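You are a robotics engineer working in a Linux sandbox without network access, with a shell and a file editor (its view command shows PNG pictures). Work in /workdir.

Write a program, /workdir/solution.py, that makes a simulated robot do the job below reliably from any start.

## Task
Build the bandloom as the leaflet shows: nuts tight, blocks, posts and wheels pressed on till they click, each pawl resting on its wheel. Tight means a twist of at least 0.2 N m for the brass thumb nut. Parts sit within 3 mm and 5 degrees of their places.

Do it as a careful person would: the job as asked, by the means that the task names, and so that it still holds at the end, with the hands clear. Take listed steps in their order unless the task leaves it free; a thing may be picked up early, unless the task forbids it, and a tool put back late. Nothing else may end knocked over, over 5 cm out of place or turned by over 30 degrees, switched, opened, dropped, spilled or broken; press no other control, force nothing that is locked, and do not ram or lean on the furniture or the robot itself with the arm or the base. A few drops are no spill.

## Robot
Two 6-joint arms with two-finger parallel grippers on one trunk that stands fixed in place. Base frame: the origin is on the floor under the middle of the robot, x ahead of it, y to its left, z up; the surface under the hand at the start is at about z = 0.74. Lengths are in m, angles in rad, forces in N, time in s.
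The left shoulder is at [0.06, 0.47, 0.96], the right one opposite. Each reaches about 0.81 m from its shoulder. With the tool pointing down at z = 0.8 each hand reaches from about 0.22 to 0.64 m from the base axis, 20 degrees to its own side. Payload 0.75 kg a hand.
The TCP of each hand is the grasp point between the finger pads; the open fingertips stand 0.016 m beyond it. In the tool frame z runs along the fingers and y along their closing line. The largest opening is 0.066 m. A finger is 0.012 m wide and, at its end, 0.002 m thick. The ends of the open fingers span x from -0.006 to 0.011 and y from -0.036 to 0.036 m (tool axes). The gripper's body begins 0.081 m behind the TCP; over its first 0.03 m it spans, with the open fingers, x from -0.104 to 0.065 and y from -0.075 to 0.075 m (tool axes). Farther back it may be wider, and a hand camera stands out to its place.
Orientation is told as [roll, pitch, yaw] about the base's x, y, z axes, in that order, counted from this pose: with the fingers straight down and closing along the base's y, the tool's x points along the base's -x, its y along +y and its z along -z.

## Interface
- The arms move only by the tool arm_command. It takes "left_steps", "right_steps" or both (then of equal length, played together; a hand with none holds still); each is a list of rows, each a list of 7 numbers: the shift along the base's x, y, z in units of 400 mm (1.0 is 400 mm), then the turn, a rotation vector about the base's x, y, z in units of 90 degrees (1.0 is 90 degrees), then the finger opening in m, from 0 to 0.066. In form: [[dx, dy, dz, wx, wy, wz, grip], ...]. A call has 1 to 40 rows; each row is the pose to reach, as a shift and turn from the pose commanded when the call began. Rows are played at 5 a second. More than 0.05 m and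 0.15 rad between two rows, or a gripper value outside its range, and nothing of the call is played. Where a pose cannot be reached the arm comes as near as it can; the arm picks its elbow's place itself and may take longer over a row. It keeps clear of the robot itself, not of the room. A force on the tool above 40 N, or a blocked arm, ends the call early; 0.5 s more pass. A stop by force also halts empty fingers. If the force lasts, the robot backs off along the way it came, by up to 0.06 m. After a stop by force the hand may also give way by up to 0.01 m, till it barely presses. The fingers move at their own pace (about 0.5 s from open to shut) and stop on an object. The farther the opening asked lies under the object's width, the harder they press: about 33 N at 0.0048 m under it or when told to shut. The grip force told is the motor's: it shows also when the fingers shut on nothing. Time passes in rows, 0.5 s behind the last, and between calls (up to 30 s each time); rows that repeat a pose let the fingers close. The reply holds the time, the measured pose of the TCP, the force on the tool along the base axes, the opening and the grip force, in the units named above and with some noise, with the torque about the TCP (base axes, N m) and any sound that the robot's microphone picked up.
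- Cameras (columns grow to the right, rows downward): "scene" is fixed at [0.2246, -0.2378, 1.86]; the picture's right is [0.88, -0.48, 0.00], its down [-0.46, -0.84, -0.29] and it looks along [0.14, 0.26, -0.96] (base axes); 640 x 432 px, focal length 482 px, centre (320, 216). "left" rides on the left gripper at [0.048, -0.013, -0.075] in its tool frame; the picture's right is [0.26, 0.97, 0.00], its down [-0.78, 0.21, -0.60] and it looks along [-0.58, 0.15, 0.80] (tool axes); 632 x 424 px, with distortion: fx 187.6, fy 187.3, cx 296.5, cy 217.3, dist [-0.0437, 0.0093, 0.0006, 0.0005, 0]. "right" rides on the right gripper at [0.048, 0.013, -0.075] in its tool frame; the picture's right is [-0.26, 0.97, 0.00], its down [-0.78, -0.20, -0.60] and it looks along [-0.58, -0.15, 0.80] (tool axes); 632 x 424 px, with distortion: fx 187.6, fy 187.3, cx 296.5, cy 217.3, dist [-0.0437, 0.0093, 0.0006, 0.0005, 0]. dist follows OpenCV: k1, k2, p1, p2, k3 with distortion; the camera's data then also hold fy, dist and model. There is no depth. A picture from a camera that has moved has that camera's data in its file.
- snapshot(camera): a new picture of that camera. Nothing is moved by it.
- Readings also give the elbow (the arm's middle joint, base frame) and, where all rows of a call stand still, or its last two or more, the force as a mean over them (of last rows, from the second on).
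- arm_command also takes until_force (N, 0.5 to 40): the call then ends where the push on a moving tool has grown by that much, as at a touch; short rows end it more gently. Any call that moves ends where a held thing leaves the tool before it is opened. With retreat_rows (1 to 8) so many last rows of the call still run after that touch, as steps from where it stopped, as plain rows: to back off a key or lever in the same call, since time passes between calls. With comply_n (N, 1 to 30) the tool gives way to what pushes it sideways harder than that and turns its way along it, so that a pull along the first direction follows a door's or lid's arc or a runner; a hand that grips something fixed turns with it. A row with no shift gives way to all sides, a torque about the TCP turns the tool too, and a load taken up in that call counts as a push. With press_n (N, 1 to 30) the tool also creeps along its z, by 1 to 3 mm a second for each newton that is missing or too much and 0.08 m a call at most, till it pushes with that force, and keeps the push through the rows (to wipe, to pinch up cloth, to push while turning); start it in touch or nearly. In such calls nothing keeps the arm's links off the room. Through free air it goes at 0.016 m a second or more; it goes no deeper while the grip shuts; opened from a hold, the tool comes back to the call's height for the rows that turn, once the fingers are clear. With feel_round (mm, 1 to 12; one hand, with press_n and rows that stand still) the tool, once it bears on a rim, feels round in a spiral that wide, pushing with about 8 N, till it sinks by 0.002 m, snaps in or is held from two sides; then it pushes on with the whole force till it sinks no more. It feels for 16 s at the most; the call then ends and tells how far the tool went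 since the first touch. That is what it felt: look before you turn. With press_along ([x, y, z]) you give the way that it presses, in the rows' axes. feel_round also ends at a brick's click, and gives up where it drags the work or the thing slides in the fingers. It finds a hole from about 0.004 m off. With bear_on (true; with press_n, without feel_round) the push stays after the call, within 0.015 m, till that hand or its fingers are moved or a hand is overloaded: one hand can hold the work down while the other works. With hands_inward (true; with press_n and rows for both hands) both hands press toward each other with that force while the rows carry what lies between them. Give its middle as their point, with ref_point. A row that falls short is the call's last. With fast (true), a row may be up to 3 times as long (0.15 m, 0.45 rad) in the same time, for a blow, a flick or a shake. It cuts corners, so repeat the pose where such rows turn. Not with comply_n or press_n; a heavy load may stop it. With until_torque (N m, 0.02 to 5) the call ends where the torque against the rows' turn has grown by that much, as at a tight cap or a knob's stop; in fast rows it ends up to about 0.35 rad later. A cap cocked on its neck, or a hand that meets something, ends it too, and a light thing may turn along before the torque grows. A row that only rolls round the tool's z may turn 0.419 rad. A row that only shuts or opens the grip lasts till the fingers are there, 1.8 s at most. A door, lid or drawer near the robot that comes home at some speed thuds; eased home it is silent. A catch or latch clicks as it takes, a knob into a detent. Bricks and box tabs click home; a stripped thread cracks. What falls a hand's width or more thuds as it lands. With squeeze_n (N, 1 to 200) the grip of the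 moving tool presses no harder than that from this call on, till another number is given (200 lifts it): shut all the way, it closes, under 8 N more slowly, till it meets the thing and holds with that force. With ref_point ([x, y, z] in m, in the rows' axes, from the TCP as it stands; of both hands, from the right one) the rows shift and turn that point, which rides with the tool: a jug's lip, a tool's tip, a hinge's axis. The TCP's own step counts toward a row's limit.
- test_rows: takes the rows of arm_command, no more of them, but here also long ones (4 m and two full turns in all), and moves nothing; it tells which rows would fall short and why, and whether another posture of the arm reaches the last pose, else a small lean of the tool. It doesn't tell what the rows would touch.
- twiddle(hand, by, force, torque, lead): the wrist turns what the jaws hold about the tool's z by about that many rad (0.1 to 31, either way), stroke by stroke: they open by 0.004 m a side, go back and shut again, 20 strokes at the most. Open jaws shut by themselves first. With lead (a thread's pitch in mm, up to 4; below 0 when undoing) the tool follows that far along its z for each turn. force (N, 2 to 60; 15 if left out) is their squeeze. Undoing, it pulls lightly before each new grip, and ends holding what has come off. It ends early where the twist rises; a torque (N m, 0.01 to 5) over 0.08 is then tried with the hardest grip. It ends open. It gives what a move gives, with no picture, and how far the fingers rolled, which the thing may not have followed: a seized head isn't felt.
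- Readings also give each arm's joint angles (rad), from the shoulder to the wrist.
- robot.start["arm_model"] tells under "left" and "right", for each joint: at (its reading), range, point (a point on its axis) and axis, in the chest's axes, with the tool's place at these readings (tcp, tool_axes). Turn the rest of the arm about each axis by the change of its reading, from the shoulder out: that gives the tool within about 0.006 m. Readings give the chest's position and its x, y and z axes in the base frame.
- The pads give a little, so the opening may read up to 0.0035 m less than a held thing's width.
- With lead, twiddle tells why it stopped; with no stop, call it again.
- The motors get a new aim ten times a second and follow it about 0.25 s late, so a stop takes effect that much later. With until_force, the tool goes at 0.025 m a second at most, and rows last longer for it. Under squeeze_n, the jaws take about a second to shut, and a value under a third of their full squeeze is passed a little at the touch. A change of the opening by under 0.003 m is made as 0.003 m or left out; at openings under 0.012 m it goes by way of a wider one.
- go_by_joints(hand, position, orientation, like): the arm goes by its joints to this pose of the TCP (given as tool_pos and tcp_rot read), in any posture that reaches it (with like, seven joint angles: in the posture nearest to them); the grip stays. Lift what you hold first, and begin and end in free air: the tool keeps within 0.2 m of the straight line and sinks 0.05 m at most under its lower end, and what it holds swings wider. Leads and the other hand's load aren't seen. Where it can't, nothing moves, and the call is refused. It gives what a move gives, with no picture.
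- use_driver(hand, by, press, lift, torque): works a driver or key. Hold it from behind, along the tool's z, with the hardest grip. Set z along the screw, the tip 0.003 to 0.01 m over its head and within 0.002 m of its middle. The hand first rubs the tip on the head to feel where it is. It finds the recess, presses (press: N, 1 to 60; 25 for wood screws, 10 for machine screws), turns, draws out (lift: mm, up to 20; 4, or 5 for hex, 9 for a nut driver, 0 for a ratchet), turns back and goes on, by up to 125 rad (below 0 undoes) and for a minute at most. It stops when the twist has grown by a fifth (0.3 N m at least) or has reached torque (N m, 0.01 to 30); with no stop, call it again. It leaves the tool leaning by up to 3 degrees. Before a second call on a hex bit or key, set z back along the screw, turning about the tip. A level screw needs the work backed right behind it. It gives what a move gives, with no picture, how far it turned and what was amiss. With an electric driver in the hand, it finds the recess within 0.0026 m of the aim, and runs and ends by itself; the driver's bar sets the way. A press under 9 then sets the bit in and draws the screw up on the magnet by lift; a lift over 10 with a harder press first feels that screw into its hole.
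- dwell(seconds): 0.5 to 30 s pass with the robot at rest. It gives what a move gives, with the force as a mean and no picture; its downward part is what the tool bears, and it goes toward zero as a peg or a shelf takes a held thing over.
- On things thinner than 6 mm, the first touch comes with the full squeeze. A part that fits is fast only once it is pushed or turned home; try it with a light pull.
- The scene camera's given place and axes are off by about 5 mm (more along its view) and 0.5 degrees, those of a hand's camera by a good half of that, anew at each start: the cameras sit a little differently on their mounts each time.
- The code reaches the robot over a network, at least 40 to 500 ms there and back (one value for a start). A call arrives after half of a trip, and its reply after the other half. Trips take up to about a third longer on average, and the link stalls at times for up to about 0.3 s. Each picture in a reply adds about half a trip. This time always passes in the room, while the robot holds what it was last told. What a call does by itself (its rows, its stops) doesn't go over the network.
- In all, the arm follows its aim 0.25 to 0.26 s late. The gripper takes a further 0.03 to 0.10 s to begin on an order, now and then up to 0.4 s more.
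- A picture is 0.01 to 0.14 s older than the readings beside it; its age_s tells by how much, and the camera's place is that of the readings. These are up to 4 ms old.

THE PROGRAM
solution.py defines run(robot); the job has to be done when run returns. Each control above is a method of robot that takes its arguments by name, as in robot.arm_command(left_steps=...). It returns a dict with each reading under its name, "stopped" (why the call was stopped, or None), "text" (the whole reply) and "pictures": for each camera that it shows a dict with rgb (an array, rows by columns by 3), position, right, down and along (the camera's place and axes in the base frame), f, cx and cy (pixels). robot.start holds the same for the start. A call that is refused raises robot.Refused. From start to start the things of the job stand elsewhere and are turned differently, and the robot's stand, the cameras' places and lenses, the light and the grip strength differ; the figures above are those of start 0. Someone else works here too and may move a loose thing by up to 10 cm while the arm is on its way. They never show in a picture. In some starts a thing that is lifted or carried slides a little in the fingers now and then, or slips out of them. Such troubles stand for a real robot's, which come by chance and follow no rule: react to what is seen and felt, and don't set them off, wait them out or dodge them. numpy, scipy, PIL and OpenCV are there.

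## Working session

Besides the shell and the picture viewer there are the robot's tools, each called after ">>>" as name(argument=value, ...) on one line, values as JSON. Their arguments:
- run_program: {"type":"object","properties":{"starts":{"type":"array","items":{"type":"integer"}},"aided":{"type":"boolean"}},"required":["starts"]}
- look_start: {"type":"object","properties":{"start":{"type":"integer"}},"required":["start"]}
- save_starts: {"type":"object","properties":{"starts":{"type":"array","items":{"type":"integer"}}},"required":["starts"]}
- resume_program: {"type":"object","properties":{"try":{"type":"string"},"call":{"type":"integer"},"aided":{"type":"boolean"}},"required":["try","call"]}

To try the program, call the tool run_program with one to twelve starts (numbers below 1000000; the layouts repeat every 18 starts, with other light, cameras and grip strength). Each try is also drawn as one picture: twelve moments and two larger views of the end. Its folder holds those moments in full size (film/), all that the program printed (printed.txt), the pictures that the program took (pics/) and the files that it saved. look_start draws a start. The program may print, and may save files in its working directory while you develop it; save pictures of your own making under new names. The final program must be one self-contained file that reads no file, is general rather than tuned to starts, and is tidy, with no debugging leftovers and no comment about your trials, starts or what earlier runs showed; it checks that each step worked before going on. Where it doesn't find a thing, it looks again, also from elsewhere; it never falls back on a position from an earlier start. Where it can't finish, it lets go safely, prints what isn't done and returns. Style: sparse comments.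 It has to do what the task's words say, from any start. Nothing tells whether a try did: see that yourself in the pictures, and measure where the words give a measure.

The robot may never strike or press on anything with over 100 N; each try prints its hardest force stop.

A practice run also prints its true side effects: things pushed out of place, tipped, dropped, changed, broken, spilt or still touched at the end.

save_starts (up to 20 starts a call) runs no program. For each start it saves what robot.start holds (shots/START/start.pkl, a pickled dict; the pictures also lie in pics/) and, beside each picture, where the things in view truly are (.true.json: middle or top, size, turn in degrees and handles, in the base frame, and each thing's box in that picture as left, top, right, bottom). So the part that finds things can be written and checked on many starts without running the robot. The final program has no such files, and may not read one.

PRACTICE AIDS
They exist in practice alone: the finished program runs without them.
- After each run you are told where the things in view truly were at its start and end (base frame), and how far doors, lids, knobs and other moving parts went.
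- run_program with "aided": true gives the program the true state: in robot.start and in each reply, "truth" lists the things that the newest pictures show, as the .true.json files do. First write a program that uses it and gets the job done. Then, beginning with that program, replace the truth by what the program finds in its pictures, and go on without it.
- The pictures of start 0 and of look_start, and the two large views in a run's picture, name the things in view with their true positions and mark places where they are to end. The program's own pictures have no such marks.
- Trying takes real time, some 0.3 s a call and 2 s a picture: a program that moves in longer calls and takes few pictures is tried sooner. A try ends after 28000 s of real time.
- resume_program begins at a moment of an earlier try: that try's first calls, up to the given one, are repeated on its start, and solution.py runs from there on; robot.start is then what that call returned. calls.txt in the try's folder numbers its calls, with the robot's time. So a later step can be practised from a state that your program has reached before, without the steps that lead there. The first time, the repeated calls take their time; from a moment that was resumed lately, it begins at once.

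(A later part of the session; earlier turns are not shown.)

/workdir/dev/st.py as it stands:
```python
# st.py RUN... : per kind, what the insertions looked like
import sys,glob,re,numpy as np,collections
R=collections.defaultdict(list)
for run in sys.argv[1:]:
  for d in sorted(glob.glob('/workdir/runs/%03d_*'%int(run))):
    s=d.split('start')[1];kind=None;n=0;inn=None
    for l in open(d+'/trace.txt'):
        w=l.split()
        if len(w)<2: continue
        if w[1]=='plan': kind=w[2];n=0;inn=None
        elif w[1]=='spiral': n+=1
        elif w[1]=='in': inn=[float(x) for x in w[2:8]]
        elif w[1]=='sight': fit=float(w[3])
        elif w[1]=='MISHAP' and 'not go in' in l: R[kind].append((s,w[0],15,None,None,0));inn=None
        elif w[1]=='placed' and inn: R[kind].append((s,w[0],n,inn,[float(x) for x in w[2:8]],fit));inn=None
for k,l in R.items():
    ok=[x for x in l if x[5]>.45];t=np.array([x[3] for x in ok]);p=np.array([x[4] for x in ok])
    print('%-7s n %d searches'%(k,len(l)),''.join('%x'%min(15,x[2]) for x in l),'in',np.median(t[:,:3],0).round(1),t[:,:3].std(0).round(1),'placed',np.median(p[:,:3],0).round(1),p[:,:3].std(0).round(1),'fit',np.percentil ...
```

>>> run_program(starts=[76,82,89,86,65,66,67,70,73,74,77,81])

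```text
start 76: the program ran to its end; ended at 3608 s after 1607 calls; force stops 0; side effects: none; picture: runs/050_start76/film.png
truly, at the start (base frame, m): band loom base middle [0.525, 0.15, 0.779], turned -90.0 degrees; eared loom side middle [0.535, 0.577, 0.793], turned -14.0 degrees; plain loom side middle [0.49, 0.425, 0.786], turned 180.0 degrees; notched brace middle [0.555, -0.168, 0.76], turned 0.0 degrees; round warp beam middle [0.554, -0.051, 0.771], turned -90.0 degrees; notched brace middle [0.555, -0.214, 0.76], turned 0.0 degrees; round warp beam middle [0.554, -0.113, 0.771], turned -90.0 degrees; orange pawl middle [0.353, -0.212, 0.755], turned 180.0 degrees; orange pawl middle [0.302, -0.058, 0.746], turned 84.0 degrees; white rigid heddle middle [0.55, 0.347, 0.794], turned -90.0 degrees; yellow weft bobbin middle [0.462, -0.258, 0.776], turned -54.0 degrees; brass thumb nut middle [0.329, 0.152, 0.756], turned -16.0 degrees; brass thumb nut middle [0.383, 0.243, 0.756], turned 174.0 degrees; black ratchet wheel middle [0.352, -0.062, 0.763], turned -90.0 degrees; black ratchet wheel middle [0.352, -0.264, 0.763], turned -158.0 degrees; bearing block middle [0.409, -0.306, 0.751], turned 127.0 degrees
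truly, at the end (base frame, m): band loom base middle [0.432, 0.168, 0.779], turned -92.0 degrees; eared loom side middle [0.346, 0.171, 0.809], turned -92.0 degrees; plain loom side middle [0.468, 0.166, 0.802], turned 88.0 degrees; notched brace middle [0.413, 0.223, 0.806], turned -2.0 degrees; round warp beam middle [0.4, 0.054, 0.816], turned -92.0 degrees; notched brace middle [0.409, 0.113, 0.806], turned -2.0 degrees; round warp beam middle [0.409, 0.283, 0.816], turned 88.0 degrees; orange pawl middle [0.318, 0.271, 0.844], turned 88.0 degrees; orange pawl middle [0.313, 0.073, 0.844], turned -92.0 degrees; white rigid heddle middle [0.412, 0.168, 0.84], turned -92.0 degrees; yellow weft bobbin middle [0.525, 0.095, 0.792], turned -113.0 degrees; brass thumb nut middle [0.452, 0.167, 0.782], turned -76.0 degrees; brass thumb nut middle [0.372, 0.17, 0.782], turned -65.0 degrees; black ratchet wheel middle [0.31, 0.286, 0.816], turned 88.0 degrees; black ratchet wheel middle [0.301, 0.057, 0.816], turned -92.0 degrees; bearing block middle [0.326, 0.056, 0.839], turned 87.0 degrees
undone []

start 82: the program ran to its end; ended at 3621 s after 1524 calls; force stops 0; side effects: none; picture: runs/050_start82/film.png
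truly, at the start (base frame, m): band loom base middle [0.526, 0.2, 0.779], turned -90.0 degrees; eared loom side middle [0.49, 0.589, 0.793], turned 180.0 degrees; plain loom side middle [0.49, 0.475, 0.786], turned 180.0 degrees; notched brace middle [0.555, -0.118, 0.76], turned 0.0 degrees; round warp beam middle [0.554, -0.001, 0.771], turned -90.0 degrees; notched brace middle [0.575, -0.164, 0.76], turned -171.0 degrees; round warp beam middle [0.554, -0.063, 0.771], turned -90.0 degrees; orange pawl middle [0.353, -0.162, 0.755], turned -180.0 degrees; orange pawl middle [0.634, -0.258, 0.746], turned -4.0 degrees; white rigid heddle middle [0.55, 0.397, 0.794], turned -90.0 degrees; yellow weft bobbin middle [0.478, -0.216, 0.776], turned -90.0 degrees; brass thumb nut middle [0.332, 0.316, 0.756], turned -59.0 degrees; brass thumb nut middle [0.393, 0.384, 0.756], turned 0.0 degrees; black ratchet wheel middle [0.306, -0.072, 0.761], turned -23.0 degrees; black ratchet wheel middle [0.323, 0.067, 0.763], turned -164.0 degrees; bearing block middle [0.309, 0.188, 0.753], turned 0.0 degrees
truly, at the end (base frame, m): band loom base middle [0.488, 0.206, 0.779], turned -90.0 degrees; eared loom side middle [0.401, 0.206, 0.809], turned -90.0 degrees; plain loom side middle [0.524, 0.206, 0.802], turned 90.0 degrees; notched brace middle [0.468, 0.261, 0.806], turned 0.0 degrees; round warp beam middle [0.46, 0.321, 0.816], turned -90.0 degrees; notched brace middle [0.466, 0.151, 0.806], turned 0.0 degrees; round warp beam middle [0.46, 0.091, 0.816], turned -90.0 degrees; orange pawl middle [0.371, 0.305, 0.844], turned 90.0 degrees; orange pawl middle [0.369, 0.107, 0.844], turned -90.0 degrees; white rigid heddle middle [0.467, 0.206, 0.84], turned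 -90.0 degrees; yellow weft bobbin middle [0.583, 0.136, 0.792], turned -143.0 degrees; brass thumb nut middle [0.427, 0.206, 0.782], turned 131.0 degrees; brass thumb nut middle [0.507, 0.206, 0.782], turned 47.0 degrees; black ratchet wheel middle [0.361, 0.322, 0.816], turned -90.0 degrees; black ratchet wheel middle [0.361, 0.091, 0.816], turned -90.0 degrees; bearing block middle [0.385, 0.321, 0.839], turned 89.0 degrees
undone []

start 89: the program ran to its end; ended at 3760 s after 1787 calls; force stops 0; side effects: none; picture: runs/050_start89/film.png
truly, at the start (base frame, m): band loom base middle [0.486, 0.225, 0.779], turned -173.0 degrees; eared loom side middle [0.485, 0.654, 0.792], turned 17.0 degrees; plain loom side middle [0.49, 0.475, 0.786], turned -180.0 degrees; notched brace middle [0.555, -0.118, 0.76], turned 0.0 degrees; round warp beam middle [0.554, -0.001, 0.771], turned -90.0 degrees; notched brace middle [0.555, -0.164, 0.76], turned 0.0 degrees; round warp beam middle [0.554, -0.063, 0.771], turned -90.0 degrees; orange pawl middle [0.353, -0.162, 0.755], turned 180.0 degrees; orange pawl middle [0.353, -0.212, 0.755], turned -180.0 degrees; white rigid heddle middle [0.55, 0.397, 0.794], turned -90.0 degrees; yellow weft bobbin middle [0.478, -0.216, 0.776], turned -90.0 degrees; brass thumb nut middle [0.303, 0.435, 0.748], turned 138.0 degrees; brass thumb nut middle [0.4, 0.415, 0.756], turned 95.0 degrees; black ratchet wheel middle [0.352, -0.012, 0.763], turned -90.0 degrees; black ratchet wheel middle [0.305, -0.093, 0.761], turned 153.0 degrees; bearing block middle [0.393, 0.045, 0.756], turned -132.0 degrees
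truly, at the end (base frame, m): band loom base middle [0.461, 0.197, 0.779], turned -174.0 degrees; eared loom side middle [0.451, 0.283, 0.809], turned -174.0 degrees; plain loom side middle [0.465, 0.161, 0.802], turned 7.0 degrees; notched brace middle [0.514, 0.223, 0.806], turned -84.0 degrees; round warp beam middle [0.573, 0.237, 0.816], turned -173.0 degrees; notched brace middle [0.404, 0.211, 0.806], turned -84.0 degrees; round warp beam middle [0.344, 0.212, 0.816], turned 6.0 degrees; orange pawl middle [0.546, 0.323, 0.844], turned 6.0 degrees; orange pawl middle [0.35, 0.303, 0.844], turned -174.0 degrees; white rigid heddle middle [0.459, 0.216, 0.84], turned -174.0 degrees; yellow weft bobbin middle [0.402, 0.094, 0.792], turned -125.0 degrees; brass thumb nut middle [0.454, 0.257, 0.782], turned -114.0 degrees; brass thumb nut middle [0.463, 0.178, 0.782], turned 5.0 degrees; black ratchet wheel middle [0.333, 0.31, 0.816], turned 6.0 degrees; black ratchet wheel middle [0.562, 0.336, 0.816], turned 7.0 degrees; bearing block middle [0.335, 0.287, 0.839], turned 6.0 degrees
undone []

start 86: the program ran to its end; ended at 3802 s after 1586 calls; force stops 0; side effects: none; picture: runs/050_start86/film.png
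truly, at the start (base frame, m): band loom base middle [0.526, 0.1, 0.779], turned -90.0 degrees; eared loom side middle [0.477, 0.497, 0.793], turned 0.0 degrees; plain loom side middle [0.49, 0.375, 0.786], turned 180.0 degrees; notched brace middle [0.555, -0.218, 0.76], turned 0.0 degrees; round warp beam middle [0.554, -0.101, 0.771], turned -90.0 degrees; notched brace middle [0.555, -0.264, 0.76], turned 0.0 degrees; round warp beam middle [0.554, -0.163, 0.771], turned -90.0 degrees; orange pawl middle [0.353, -0.262, 0.755], turned -180.0 degrees; orange pawl middle [0.305, -0.328, 0.746], turned 84.0 degrees; white rigid heddle middle [0.55, 0.297, 0.794], turned -90.0 degrees; yellow weft bobbin middle [0.398, -0.359, 0.767], turned -114.0 degrees; brass thumb nut middle [0.37, 0.124, 0.756], turned 169.0 degrees; brass thumb nut middle [0.365, 0.212, 0.756], turned -154.0 degrees; black ratchet wheel middle [0.343, -0.18, 0.763], turned -29.0 degrees; black ratchet wheel middle [0.356, 0.058, 0.763], turned -50.0 degrees; bearing block middle [0.31, -0.097, 0.754], turned -90.0 degrees
truly, at the end (base frame, m): band loom base middle [0.44, 0.113, 0.779], turned -92.0 degrees; eared loom side middle [0.354, 0.117, 0.809], turned -92.0 degrees; plain loom side middle [0.477, 0.112, 0.802], turned 88.0 degrees; notched brace middle [0.421, 0.169, 0.806], turned -2.0 degrees; round warp beam middle [0.417, 0.229, 0.816], turned 88.0 degrees; notched brace middle [0.418, 0.059, 0.806], turned -2.0 degrees; round warp beam middle [0.408, -0.001, 0.816], turned -92.0 degrees; orange pawl middle [0.326, 0.216, 0.844], turned 88.0 degrees; orange pawl middle [0.319, 0.019, 0.844], turned -92.0 degrees; white rigid heddle middle [0.42, 0.114, 0.84], turned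 -93.0 degrees; yellow weft bobbin middle [0.533, 0.039, 0.792], turned 156.0 degrees; brass thumb nut middle [0.379, 0.116, 0.782], turned 25.0 degrees; brass thumb nut middle [0.459, 0.113, 0.782], turned -154.0 degrees; black ratchet wheel middle [0.318, 0.233, 0.816], turned 88.0 degrees; black ratchet wheel middle [0.309, 0.003, 0.816], turned -92.0 degrees; bearing block middle [0.342, 0.232, 0.839], turned 88.0 degrees
undone []

start 65: the program ran to its end; ended at 2980 s after 1420 calls; force stops 0; side effects: none; picture: runs/050_start65/film.png
truly, at the start (base frame, m): band loom base middle [0.525, 0.1, 0.779], turned -90.0 degrees; eared loom side middle [0.466, 0.51, 0.793], turned 163.0 degrees; plain loom side middle [0.49, 0.375, 0.786], turned 180.0 degrees; notched brace middle [0.555, -0.218, 0.76], turned 0.0 degrees; round warp beam middle [0.554, -0.101, 0.771], turned -90.0 degrees; notched brace middle [0.555, -0.264, 0.76], turned 0.0 degrees; round warp beam middle [0.554, -0.163, 0.771], turned -90.0 degrees; orange pawl middle [0.353, -0.262, 0.755], turned -180.0 degrees; orange pawl middle [0.301, -0.096, 0.746], turned 110.0 degrees; white rigid heddle middle [0.55, 0.297, 0.794], turned -90.0 degrees; yellow weft bobbin middle [0.503, -0.36, 0.767], turned -66.0 degrees; brass thumb nut middle [0.319, 0.272, 0.756], turned 158.0 degrees; brass thumb nut middle [0.383, 0.256, 0.756], turned -173.0 degrees; black ratchet wheel middle [0.341, 0.104, 0.763], turned -134.0 degrees; black ratchet wheel middle [0.324, -0.204, 0.763], turned -65.0 degrees; bearing block middle [0.363, -0.095, 0.756], turned -17.0 degrees
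truly, at the end (base frame, m): band loom base middle [0.437, 0.108, 0.779], turned -90.0 degrees; eared loom side middle [0.351, 0.107, 0.809], turned -90.0 degrees; plain loom side middle [0.473, 0.107, 0.802], turned 90.0 degrees; notched brace middle [0.416, 0.162, 0.806], turned 0.0 degrees; round warp beam middle [0.41, -0.008, 0.816], turned -90.0 degrees; notched brace middle [0.416, 0.052, 0.806], turned 0.0 degrees; round warp beam middle [0.41, 0.222, 0.816], turned -90.0 degrees; orange pawl middle [0.32, 0.206, 0.844], turned 90.0 degrees; orange pawl middle [0.32, 0.008, 0.844], turned -90.0 degrees; white rigid heddle middle [0.418, 0.107, 0.84], turned -90.0 degrees; yellow weft bobbin middle [0.532, 0.038, 0.792], turned -138.0 degrees; brass thumb nut middle [0.376, 0.108, 0.782], turned -118.0 degrees; brass thumb nut middle [0.456, 0.108, 0.782], turned -74.0 degrees; black ratchet wheel middle [0.311, 0.223, 0.816], turned 90.0 degrees; black ratchet wheel middle [0.311, -0.008, 0.816], turned -90.0 degrees; bearing block middle [0.334, 0.222, 0.839], turned -89.0 degrees
undone []

start 66: the program ran to its end; ended at 3717 s after 1568 calls; force stops 0; side effects: none; picture: runs/050_start66/film.png
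truly, at the start (base frame, m): band loom base middle [0.527, 0.187, 0.779], turned -90.0 degrees; eared loom side middle [0.539, 0.654, 0.791], turned -25.0 degrees; plain loom side middle [0.491, 0.462, 0.786], turned -180.0 degrees; notched brace middle [0.557, -0.131, 0.76], turned 0.0 degrees; round warp beam middle [0.556, -0.014, 0.771], turned -90.0 degrees; notched brace middle [0.557, -0.177, 0.76], turned 0.0 degrees; round warp beam middle [0.556, -0.076, 0.771], turned -90.0 degrees; orange pawl middle [0.355, -0.175, 0.755], turned -180.0 degrees; orange pawl middle [0.355, -0.225, 0.755], turned -180.0 degrees; white rigid heddle middle [0.551, 0.384, 0.794], turned -90.0 degrees; yellow weft bobbin middle [0.419, -0.043, 0.776], turned 117.0 degrees; brass thumb nut middle [0.303, 0.344, 0.752], turned -82.0 degrees; brass thumb nut middle [0.343, 0.269, 0.756], turned -172.0 degrees; black ratchet wheel middle [0.337, -0.021, 0.763], turned -23.0 degrees; black ratchet wheel middle [0.31, -0.101, 0.761], turned -118.0 degrees; bearing block middle [0.332, 0.038, 0.756], turned 30.0 degrees
truly, at the end (base frame, m): band loom base middle [0.465, 0.203, 0.779], turned -103.0 degrees; eared loom side middle [0.381, 0.222, 0.809], turned -103.0 degrees; plain loom side middle [0.5, 0.196, 0.802], turned 77.0 degrees; notched brace middle [0.457, 0.261, 0.806], turned -13.0 degrees; round warp beam middle [0.411, 0.097, 0.816], turned -103.0 degrees; notched brace middle [0.433, 0.154, 0.806], turned -13.0 degrees; round warp beam middle [0.464, 0.321, 0.816], turned 77.0 degrees; orange pawl middle [0.331, 0.132, 0.844], turned -103.0 degrees; orange pawl middle [0.372, 0.325, 0.844], turned 77.0 degrees; white rigid heddle middle [0.444, 0.208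, 0.84], turned -103.0 degrees; yellow weft bobbin middle [0.542, 0.114, 0.792], turned 178.0 degrees; brass thumb nut middle [0.406, 0.217, 0.782], turned -37.0 degrees; brass thumb nut middle [0.484, 0.199, 0.782], turned -16.0 degrees; black ratchet wheel middle [0.315, 0.119, 0.816], turned -103.0 degrees; black ratchet wheel middle [0.367, 0.344, 0.816], turned 77.0 degrees; bearing block middle [0.499, 0.078, 0.839], turned -104.0 degrees
undone []

start 67: the program ran to its end; ended at 3575 s after 1604 calls; force stops 0; side effects: none; picture: runs/050_start67/film.png
truly, at the start (base frame, m): band loom base middle [0.526, 0.2, 0.779], turned -90.0 degrees; eared loom side middle [0.534, 0.6, 0.793], turned 177.0 degrees; plain loom side middle [0.49, 0.475, 0.786], turned 180.0 degrees; notched brace middle [0.555, -0.118, 0.76], turned 0.0 degrees; round warp beam middle [0.554, -0.001, 0.771], turned -90.0 degrees; notched brace middle [0.639, -0.16, 0.76], turned 4.0 degrees; round warp beam middle [0.554, -0.063, 0.771], turned -90.0 degrees; orange pawl middle [0.353, -0.162, 0.755], turned -180.0 degrees; orange pawl middle [0.334, -0.202, 0.755], turned -160.0 degrees; white rigid heddle middle [0.55, 0.397, 0.794], turned -90.0 degrees; yellow weft bobbin middle [0.486, -0.256, 0.767], turned 75.0 degrees; brass thumb nut middle [0.326, 0.407, 0.756], turned -26.0 degrees; brass thumb nut middle [0.356, 0.342, 0.756], turned -8.0 degrees; black ratchet wheel middle [0.364, 0.063, 0.763], turned -5.0 degrees; black ratchet wheel middle [0.349, -0.039, 0.763], turned 157.0 degrees; bearing block middle [0.32, 0.142, 0.756], turned 37.0 degrees
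truly, at the end (base frame, m): band loom base middle [0.492, 0.215, 0.779], turned -94.0 degrees; eared loom side middle [0.406, 0.22, 0.809], turned -94.0 degrees; plain loom side middle [0.528, 0.213, 0.802], turned 86.0 degrees; notched brace middle [0.468, 0.162, 0.806], turned 177.0 degrees; round warp beam middle [0.472, 0.331, 0.816], turned -94.0 degrees; notched brace middle [0.475, 0.271, 0.806], turned -4.0 degrees; round warp beam middle [0.457, 0.102, 0.816], turned -94.0 degrees; orange pawl middle [0.368, 0.124, 0.844], turned -94.0 degrees; orange pawl middle [0.38, 0.321, 0.844], turned 86.0 degrees; white rigid heddle middle [0.471, 0.216, 0.84], turned 87.0 degrees; yellow weft bobbin middle [0.583, 0.139, 0.792], turned 63.0 degrees; brass thumb nut middle [0.511, 0.214, 0.782], turned 172.0 degrees; brass thumb nut middle [0.432, 0.219, 0.782], turned -153.0 degrees; black ratchet wheel middle [0.359, 0.108, 0.816], turned 86.0 degrees; black ratchet wheel middle [0.374, 0.337, 0.816], turned 86.0 degrees; bearing block middle [0.382, 0.107, 0.839], turned -94.0 degrees
undone []

start 70: the program ran to its end; ended at 3064 s after 868 calls; force stops 0; side effects: none; picture: runs/050_start70/film.png
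truly, at the start (base frame, m): band loom base middle [0.525, 0.2, 0.779], turned -90.0 degrees; eared loom side middle [0.537, 0.643, 0.794], turned 167.0 degrees; plain loom side middle [0.49, 0.475, 0.786], turned -180.0 degrees; notched brace middle [0.555, -0.118, 0.76], turned 0.0 degrees; round warp beam middle [0.554, -0.001, 0.771], turned -90.0 degrees; notched brace middle [0.555, -0.164, 0.76], turned 0.0 degrees; round warp beam middle [0.554, -0.063, 0.771], turned -90.0 degrees; orange pawl middle [0.353, -0.162, 0.755], turned -180.0 degrees; orange pawl middle [0.347, -0.126, 0.755], turned -10.0 degrees; white rigid heddle middle [0.55, 0.397, 0.794], turned -90.0 degrees; yellow weft bobbin middle [0.334, -0.287, 0.755], turned 169.0 degrees; brass thumb nut middle [0.379, 0.217, 0.756], turned 111.0 degrees; brass thumb nut middle [0.306, 0.252, 0.749], turned 34.0 degrees; black ratchet wheel middle [0.316, 0.114, 0.763], turned -118.0 degrees; black ratchet wheel middle [0.348, -0.044, 0.763], turned 72.0 degrees; bearing block middle [0.382, 0.3, 0.756], turned -32.0 degrees
truly, at the end (base frame, m): band loom base middle [0.456, 0.212, 0.779], turned -98.0 degrees; eared loom side middle [0.581, 0.749, 0.772], turned 176.0 degrees; plain loom side middle [0.492, 0.208, 0.802], turned 82.0 degrees; notched brace middle [0.555, -0.118, 0.76], turned 0.0 degrees; round warp beam middle [0.554, -0.001, 0.771], turned -90.0 degrees; notched brace middle [0.555, -0.164, 0.76], turned 0.0 degrees; round warp beam middle [0.554, -0.063, 0.771], turned -90.0 degrees; orange pawl middle [0.353, -0.162, 0.755], turned -180.0 degrees; orange pawl middle [0.347, -0.126, 0.755], turned -10.0 degrees; white rigid heddle middle [0.55, 0.397, 0.794],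 turned -90.0 degrees; yellow weft bobbin middle [0.334, -0.287, 0.755], turned 169.0 degrees; brass thumb nut middle [0.386, 0.57, 0.756], turned -40.0 degrees; brass thumb nut middle [0.306, 0.252, 0.749], turned 34.0 degrees; black ratchet wheel middle [0.443, -0.314, 0.754], turned -119.0 degrees; black ratchet wheel middle [0.348, -0.044, 0.763], turned 72.0 degrees; bearing block middle [0.475, 0.573, 0.756], turned -1.0 degrees
undone ['eared side', 'nut', 'nut', 'brace', 'brace', 'beam', 'beam', 'block', 'block', 'block', 'block', 'wheel', 'wheel', 'pawl', 'pawl', 'post', 'post', 'bobbin', 'heddle']

start 73: the program ran to its end; ended at 3549 s after 1707 calls; force stops 0; side effects: none; picture: runs/050_start73/film.png
truly, at the start (base frame, m): band loom base middle [0.525, 0.2, 0.779], turned -90.0 degrees; eared loom side middle [0.479, 0.647, 0.793], turned -151.0 degrees; plain loom side middle [0.49, 0.475, 0.786], turned 180.0 degrees; notched brace middle [0.555, -0.118, 0.76], turned 0.0 degrees; round warp beam middle [0.554, -0.001, 0.771], turned -90.0 degrees; notched brace middle [0.555, -0.164, 0.76], turned 0.0 degrees; round warp beam middle [0.554, -0.063, 0.771], turned -90.0 degrees; orange pawl middle [0.353, -0.162, 0.755], turned -180.0 degrees; orange pawl middle [0.378, 0.028, 0.755], turned -95.0 degrees; white rigid heddle middle [0.55, 0.397, 0.794], turned -90.0 degrees; yellow weft bobbin middle [0.322, -0.256, 0.767], turned -6.0 degrees; brass thumb nut middle [0.384, 0.411, 0.756], turned -78.0 degrees; brass thumb nut middle [0.34, 0.251, 0.756], turned 172.0 degrees; black ratchet wheel middle [0.32, 0.062, 0.763], turned -21.0 degrees; black ratchet wheel middle [0.308, -0.097, 0.761], turned 60.0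 degrees; bearing block middle [0.322, 0.169, 0.756], turned -90.0 degrees
truly, at the end (base frame, m): band loom base middle [0.466, 0.208, 0.779], turned -93.0 degrees; eared loom side middle [0.379, 0.212, 0.809], turned -93.0 degrees; plain loom side middle [0.502, 0.206, 0.802], turned 87.0 degrees; notched brace middle [0.448, 0.264, 0.806], turned -3.0 degrees; round warp beam middle [0.444, 0.324, 0.816], turned -92.0 degrees; notched brace middle [0.442, 0.154, 0.806], turned -3.0 degrees; round warp beam middle [0.433, 0.094, 0.816], turned -93.0 degrees; orange pawl middle [0.343, 0.115, 0.844], turned -93.0 degrees; orange pawl middle [0.355, 0.313, 0.844], turned 87.0 degrees; white rigid heddle middle [0.446, 0.209, 0.84], turned -93.0 degrees; yellow weft bobbin middle [0.557, 0.134, 0.792], turned 166.0 degrees; brass thumb nut middle [0.405, 0.211, 0.782], turned 132.0 degrees; brass thumb nut middle [0.485, 0.207, 0.782], turned 97.0 degrees; black ratchet wheel middle [0.334, 0.099, 0.816], turned -93.0 degrees; black ratchet wheel middle [0.345, 0.328, 0.816], turned 88.0 degrees; bearing block middle [0.358, 0.098, 0.839], turned -92.0 degrees
undone []

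start 74: the program ran to its end; ended at 4253 s after 1797 calls; force stops 0; side effects: none; picture: runs/050_start74/film.png
truly, at the start (base frame, m): band loom base middle [0.576, 0.15, 0.779], turned -90.0 degrees; eared loom side middle [0.578, 0.576, 0.793], turned -163.0 degrees; plain loom side middle [0.54, 0.425, 0.786], turned 180.0 degrees; notched brace middle [0.605, -0.168, 0.76], turned 0.0 degrees; round warp beam middle [0.604, -0.051, 0.771], turned -90.0 degrees; notched brace middle [0.605, -0.214, 0.76], turned 0.0 degrees; round warp beam middle [0.604, -0.113, 0.771], turned -90.0 degrees; orange pawl middle [0.403, -0.212, 0.755], turned -180.0 degrees; orange pawl middle [0.381, -0.279, 0.755], turned 147.0 degrees; white rigid heddle middle [0.6, 0.347, 0.794], turned -90.0 degrees; yellow weft bobbin middle [0.561, -0.287, 0.776], turned 66.0 degrees; brass thumb nut middle [0.373, 0.28, 0.756], turned -4.0 degrees; brass thumb nut middle [0.355, 0.405, 0.749], turned -13.0 degrees; black ratchet wheel middle [0.381, -0.071, 0.763], turned -173.0 degrees; black ratchet wheel middle [0.48, -0.284, 0.763], turned -112.0 degrees; bearing block middle [0.366, 0.231, 0.756], turned 3.0 degrees
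truly, at the end (base frame, m): band loom base middle [0.487, 0.164, 0.779], turned -92.0 degrees; eared loom side middle [0.401, 0.167, 0.809], turned -92.0 degrees; plain loom side middle [0.523, 0.163, 0.802], turned 88.0 degrees; notched brace middle [0.468, 0.22, 0.806], turned -2.0 degrees; round warp beam middle [0.454, 0.05, 0.816], turned -92.0 degrees; notched brace middle [0.464, 0.109, 0.806], turned 178.0 degrees; round warp beam middle [0.464, 0.28, 0.816], turned 88.0 degrees; orange pawl middle [0.373, 0.267, 0.844], turned 88.0 degrees; orange pawl middle [0.368, 0.069, 0.844], turned -92.0 degrees; white rigid heddle middle [0.467, 0.165, 0.84], turned -92.0 degrees; yellow weft bobbin middle [0.58, 0.091, 0.792], turned 37.0 degrees; brass thumb nut middle [0.506, 0.164, 0.782], turned 172.0 degrees; brass thumb nut middle [0.426, 0.166, 0.782], turned -33.0 degrees; black ratchet wheel middle [0.365, 0.283, 0.816], turned 88.0 degrees; black ratchet wheel middle [0.355, 0.053, 0.816], turned 88.0 degrees; bearing block middle [0.544, 0.047, 0.839], turned 88.0 degrees
undone []

start 77: the program ran to its end; ended at 6476 s after 2316 calls; force stops 0; side effects: none; picture: runs/050_start77/film.png
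truly, at the start (base frame, m): band loom base middle [0.526, 0.1, 0.779], turned -90.0 degrees; eared loom side middle [0.49, 0.489, 0.793], turned 180.0 degrees; plain loom side middle [0.49, 0.375, 0.786], turned 180.0 degrees; notched brace middle [0.555, -0.218, 0.76], turned 0.0 degrees; round warp beam middle [0.554, -0.101, 0.771], turned -90.0 degrees; notched brace middle [0.67, -0.279, 0.76], turned 5.0 degrees; round warp beam middle [0.554, -0.163, 0.771], turned -90.0 degrees; orange pawl middle [0.353, -0.262, 0.755], turned -180.0 degrees; orange pawl middle [0.428, -0.357, 0.751], turned -75.0 degrees; white rigid heddle middle [0.55, 0.297, 0.794], turned -90.0 degrees; yellow weft bobbin middle [0.348, -0.114, 0.776], turned 153.0 degrees; brass thumb nut middle [0.352, 0.129, 0.756], turned 165.0 degrees; brass thumb nut middle [0.3, 0.35, 0.747], turned -165.0 degrees; black ratchet wheel middle [0.32, 0.069, 0.763], turned -75.0 degrees; black ratchet wheel middle [0.308, -0.192, 0.761], turned 118.0 degrees; bearing block middle [0.369, -0.187, 0.756], turned 54.0 degrees
truly, at the end (base frame, m): band loom base middle [0.404, 0.1, 0.779], turned -94.0 degrees; eared loom side middle [0.317, 0.106, 0.809], turned -94.0 degrees; plain loom side middle [0.44, 0.098, 0.802], turned 86.0 degrees; notched brace middle [0.388, 0.156, 0.806], turned -4.0 degrees; round warp beam middle [0.367, -0.013, 0.816], turned -94.0 degrees; notched brace middle [0.379, 0.047, 0.806], turned -4.0 degrees; round warp beam middle [0.385, 0.217, 0.816], turned 86.0 degrees; orange pawl middle [0.294, 0.207, 0.844], turned 86.0 degrees; white rigid heddle middle [0.532, 0.281, 0.794], turned -94.0 degrees; yellow weft bobbin middle [0.301, -0.115, 0.776],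 turned 149.0 degrees; brass thumb nut middle [0.423, 0.098, 0.782], turned 177.0 degrees; brass thumb nut middle [0.343, 0.105, 0.782], turned 67.0 degrees; black ratchet wheel middle [0.286, 0.223, 0.816], turned 86.0 degrees; black ratchet wheel middle [0.268, -0.006, 0.816], turned 86.0 degrees; bearing block middle [0.474, 0.21, 0.839], turned 85.0 degrees; bearing block middle [0.293, -0.007, 0.839], turned 86.0 degrees
undone ['pawl', 'post', 'post', 'bobbin', 'heddle']

start 81: the program ran to its end; ended at 2867 s after 1435 calls; force stops 0; side effects: none; picture: runs/050_start81/film.png
truly, at the start (base frame, m): band loom base middle [0.5, 0.104, 0.779], turned 3.0 degrees; eared loom side middle [0.44, 0.602, 0.792], turned -158.0 degrees; plain loom side middle [0.49, 0.425, 0.786], turned -180.0 degrees; notched brace middle [0.555, -0.168, 0.76], turned 0.0 degrees; round warp beam middle [0.554, -0.051, 0.771], turned -90.0 degrees; notched brace middle [0.555, -0.214, 0.76], turned 0.0 degrees; round warp beam middle [0.554, -0.113, 0.771], turned -90.0 degrees; orange pawl middle [0.353, -0.212, 0.755], turned -180.0 degrees; orange pawl middle [0.371, -0.278, 0.755], turned 125.0 degrees; white rigid heddle middle [0.55, 0.347, 0.794], turned -90.0 degrees; yellow weft bobbin middle [0.464, -0.309, 0.767], turned -117.0 degrees; brass thumb nut middle [0.329, 0.276, 0.756], turned 153.0 degrees; brass thumb nut middle [0.443, 0.289, 0.756], turned 79.0 degrees; black ratchet wheel middle [0.352, -0.062, 0.763], turned -90.0 degrees; black ratchet wheel middle [0.327, -0.148, 0.763], turned 20.0 degrees; bearing block middle [0.418, -0.05, 0.766], turned -90.0 degrees
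truly, at the end (base frame, m): band loom base middle [0.478, 0.191, 0.779], turned -7.0 degrees; eared loom side middle [0.469, 0.105, 0.809], turned -7.0 degrees; plain loom side middle [0.483, 0.227, 0.802], turned 173.0 degrees; notched brace middle [0.422, 0.176, 0.806], turned -97.0 degrees; round warp beam middle [0.59, 0.149, 0.816], turned -7.0 degrees; notched brace middle [0.531, 0.163, 0.806], turned 83.0 degrees; round warp beam middle [0.362, 0.177, 0.816], turned -7.0 degrees; orange pawl middle [0.367, 0.087, 0.844], turned 173.0 degrees; orange pawl middle [0.563, 0.063, 0.844], turned -7.0 degrees; white rigid heddle middle [0.476, 0.17, 0.84], turned -7.0 degrees; yellow weft bobbin middle [0.559, 0.278, 0.792], turned 119.0 degrees; brass thumb nut middle [0.481, 0.21, 0.782], turned -113.0 degrees; brass thumb nut middle [0.471, 0.131, 0.782], turned -5.0 degrees; black ratchet wheel middle [0.577, 0.051, 0.816], turned 173.0 degrees; black ratchet wheel middle [0.35, 0.079, 0.816], turned 173.0 degrees; bearing block middle [0.372, 0.266, 0.839], turned -7.0 degrees
undone []
```

```bash
cd /workdir; cd dev; python st.py 50 | cut -c1-400; cd ..; grep -n "checkpoint\|MISHAP\|plan \|shove\|refind\|lost\|search" runs/050_start70/trace.txt | cut -c1-170 | sed -n 1,200p | tail -120
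```

```text
plain   n 12 searches 111030300101 in [0.4 0.1 1. ] [0.4 0.4 0.4] placed [ 0.  -0.2  0.2] [0.1 0.1 0.2] fit [0.67 0.7 ] | low: 
eared   n 11 searches 00000300004 in [ 0.2 -0.4  1.3] [0.4 0.5 0.5] placed [0.1 0.1 0.2] [0.1 0.1 0.1] fit [0.68 0.72] | low: 
nut     n 22 searches 0110131421300020000222 in [-0.3  0.   6.1] [0.3 0.3 0.2] placed [-0.4  0.   6. ] [0.3 0.4 0.4] fit [0.6  0.66] | low: 
brace   n 22 searches 0100000101000100000101 in [ 0.1 -0.2  0.4] [0.3 0.7 0.7] placed [ 0.2 -0.2  0.1] [0.3 0.4 0.4] fit [0.69 0.74] | low: 
beam    n 22 searches 0000020101010000000006 in [ 0.2 -0.   0.1] [0.5 1.3 0.8] placed [ 0.  -0.  -0.1] [0.3 0.8 0.3] fit [0.68 0.73] | low: 
wheel   n 22 searches 0100010011020001100000 in [ 0.3 -0.4 -0.2] [0.8 0.6 0.7] placed [ 0.  -0.6 -0.7] [0.5 0.4 0.2] fit [0.56 0.66] | low: 
pawl    n 22 searches 0021100111110010500210 in [ 0.3 -0.1  0.2] [0.4 0.7 0.4] placed [ 0.2 -0.8 -0.5] [0.2 0.8 0.5] fit [0.68 0.74] | low: 89[1293]0.31
bobbin  n 11 searches 00f10100202 in [-0.1 -0.6 -2.4] [0.5 0.3 2.2] placed [-0.2 -0.  -0.2] [0.6 0.5 0.6] fit [0.66 0.72] | low: 67[1476]0.00
heddle  n 10 searches 1010000000 in [0.5 0.2 1.1] [0.3 1.4 0.5] placed [0.  0.3 0.4] [0.3 3.4 0.2] fit [0.66 0.68] | low: 
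16:[94] search []
18:[94] == checkpoint 93 survey cpu 90
20:[95] lost post [ 0.6137 -0.2587  0.7542]
26:[106] refind post 0.02 [(array([ 0.6131, -0.259 ,  0.754 ]), np.float64(0.64), np.float64(0.17)), (array([ 0.6131, -0.2591,  0.7541]), np.float64(0.65), 1.0)]
27:[106] lost wheel [0.4572 0.7743 0.758 ]
33:[117] refind wheel 0.02 []
40:[130] refind wheel 0.11 []
55:[166] search [('wheel', array([0.4592, 0.774 , 0.7575]), np.float64(-0.11))]
61:[176] refind wheel 0.02 []
62:[176] search [('wheel', array([0.3232, 0.1229, 0.7635]), np.float64(-0.16))]
68:[187] refind wheel 0.02 [(array([0.321 , 0.1174, 0.7554]), np.float64(0.46), np.float64(0.02))]
71:[187] plan nut 0.1 ['L25']
80:[196] == checkpoint 195 holding nut cpu 127
81:[196] plan nut 0.1 ['L25']
86:[202] == checkpoint 201 site cpu 128
90:[204] plan block 0.4 ['L27']
99:[213] == checkpoint 212 holding block cpu 131
100:[213] plan block 0.1 ['L27']
105:[219] == checkpoint 218 site cpu 131
109:[221] plan wheel 0.4 ['R31']
118:[231] == checkpoint 230 holding wheel cpu 136
119:[231] plan wheel 0.0 ['R30']
124:[237] == checkpoint 236 site cpu 136
131:[253] == checkpoint 251 site cpu 138
138:[267] == checkpoint 265 site cpu 139
142:[270] plan plain side 0.0 ['L13']
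151:[281] == checkpoint 280 holding plain side cpu 141
152:[281] plan plain side 0.0 ['L13']
167:[297] == checkpoint 295 inserted plain side cpu 143
171:[301] == checkpoint 299 placed plain side cpu 143
173:[304] lost block [0.4804 0.5718 0.7564]
179:[315] refind block 0.02 [(array([0.4811, 0.5721, 0.7549]), np.float64(0.63), np.float64(0.21)), (array([0.4812, 0.572 , 0.7562]), np.float64(0.69), 1.0)]
194:[349] search []
195:[349] MISHAP no eared side is to be found
211:[383] search []
212:[383] MISHAP no eared side is to be found
228:[417] search []
229:[417] MISHAP no eared side is to be found
245:[452] search []
246:[452] MISHAP no eared side is to be found
262:[486] search []
263:[486] MISHAP no eared side is to be found
279:[522] search []
280:[522] MISHAP no eared side is to be found
296:[554] search []
297:[554] MISHAP no eared side is to be found
313:[588] search []
314:[588] MISHAP no eared side is to be found
330:[622] search []
331:[622] MISHAP no eared side is to be found
347:[659] search []
348:[659] MISHAP no eared side is to be found
364:[695] search []
365:[695] MISHAP no eared side is to be found
381:[730] search []
382:[730] MISHAP no eared side is to be found
398:[766] search []
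399:[766] MISHAP no eared side is to be found
415:[800] search []
416:[800] MISHAP no eared side is to be found
432:[833] search []
433:[833] MISHAP no eared side is to be found
449:[868] search []
450:[868] MISHAP no eared side is to be foundTraceback (most recent call last):
  File "/workdir/dev/st.py", line 18, in <module>
    print('%-7s n %d searches'%(k,len(l)),''.join('%x'%min(15,x[2]) for x in l),'in',np.median(t[:,:3],0).round(1),t[:,:3].std(0).round(1),'placed',np.median(p[:,:3],0).round(1),p[:,:3].std(0).round(1),'fit',np.percentile([x[5] for x in l],[10,50]).round(2),'| low:',' '.join('%s%s%.2f'%(x[0],x[1],x[5]) for x in l if x[5]<.47))
                                                                                               ~^^^^^^
IndexError: too many indices for array: array is 1-dimensional, but 2 were indexed
```

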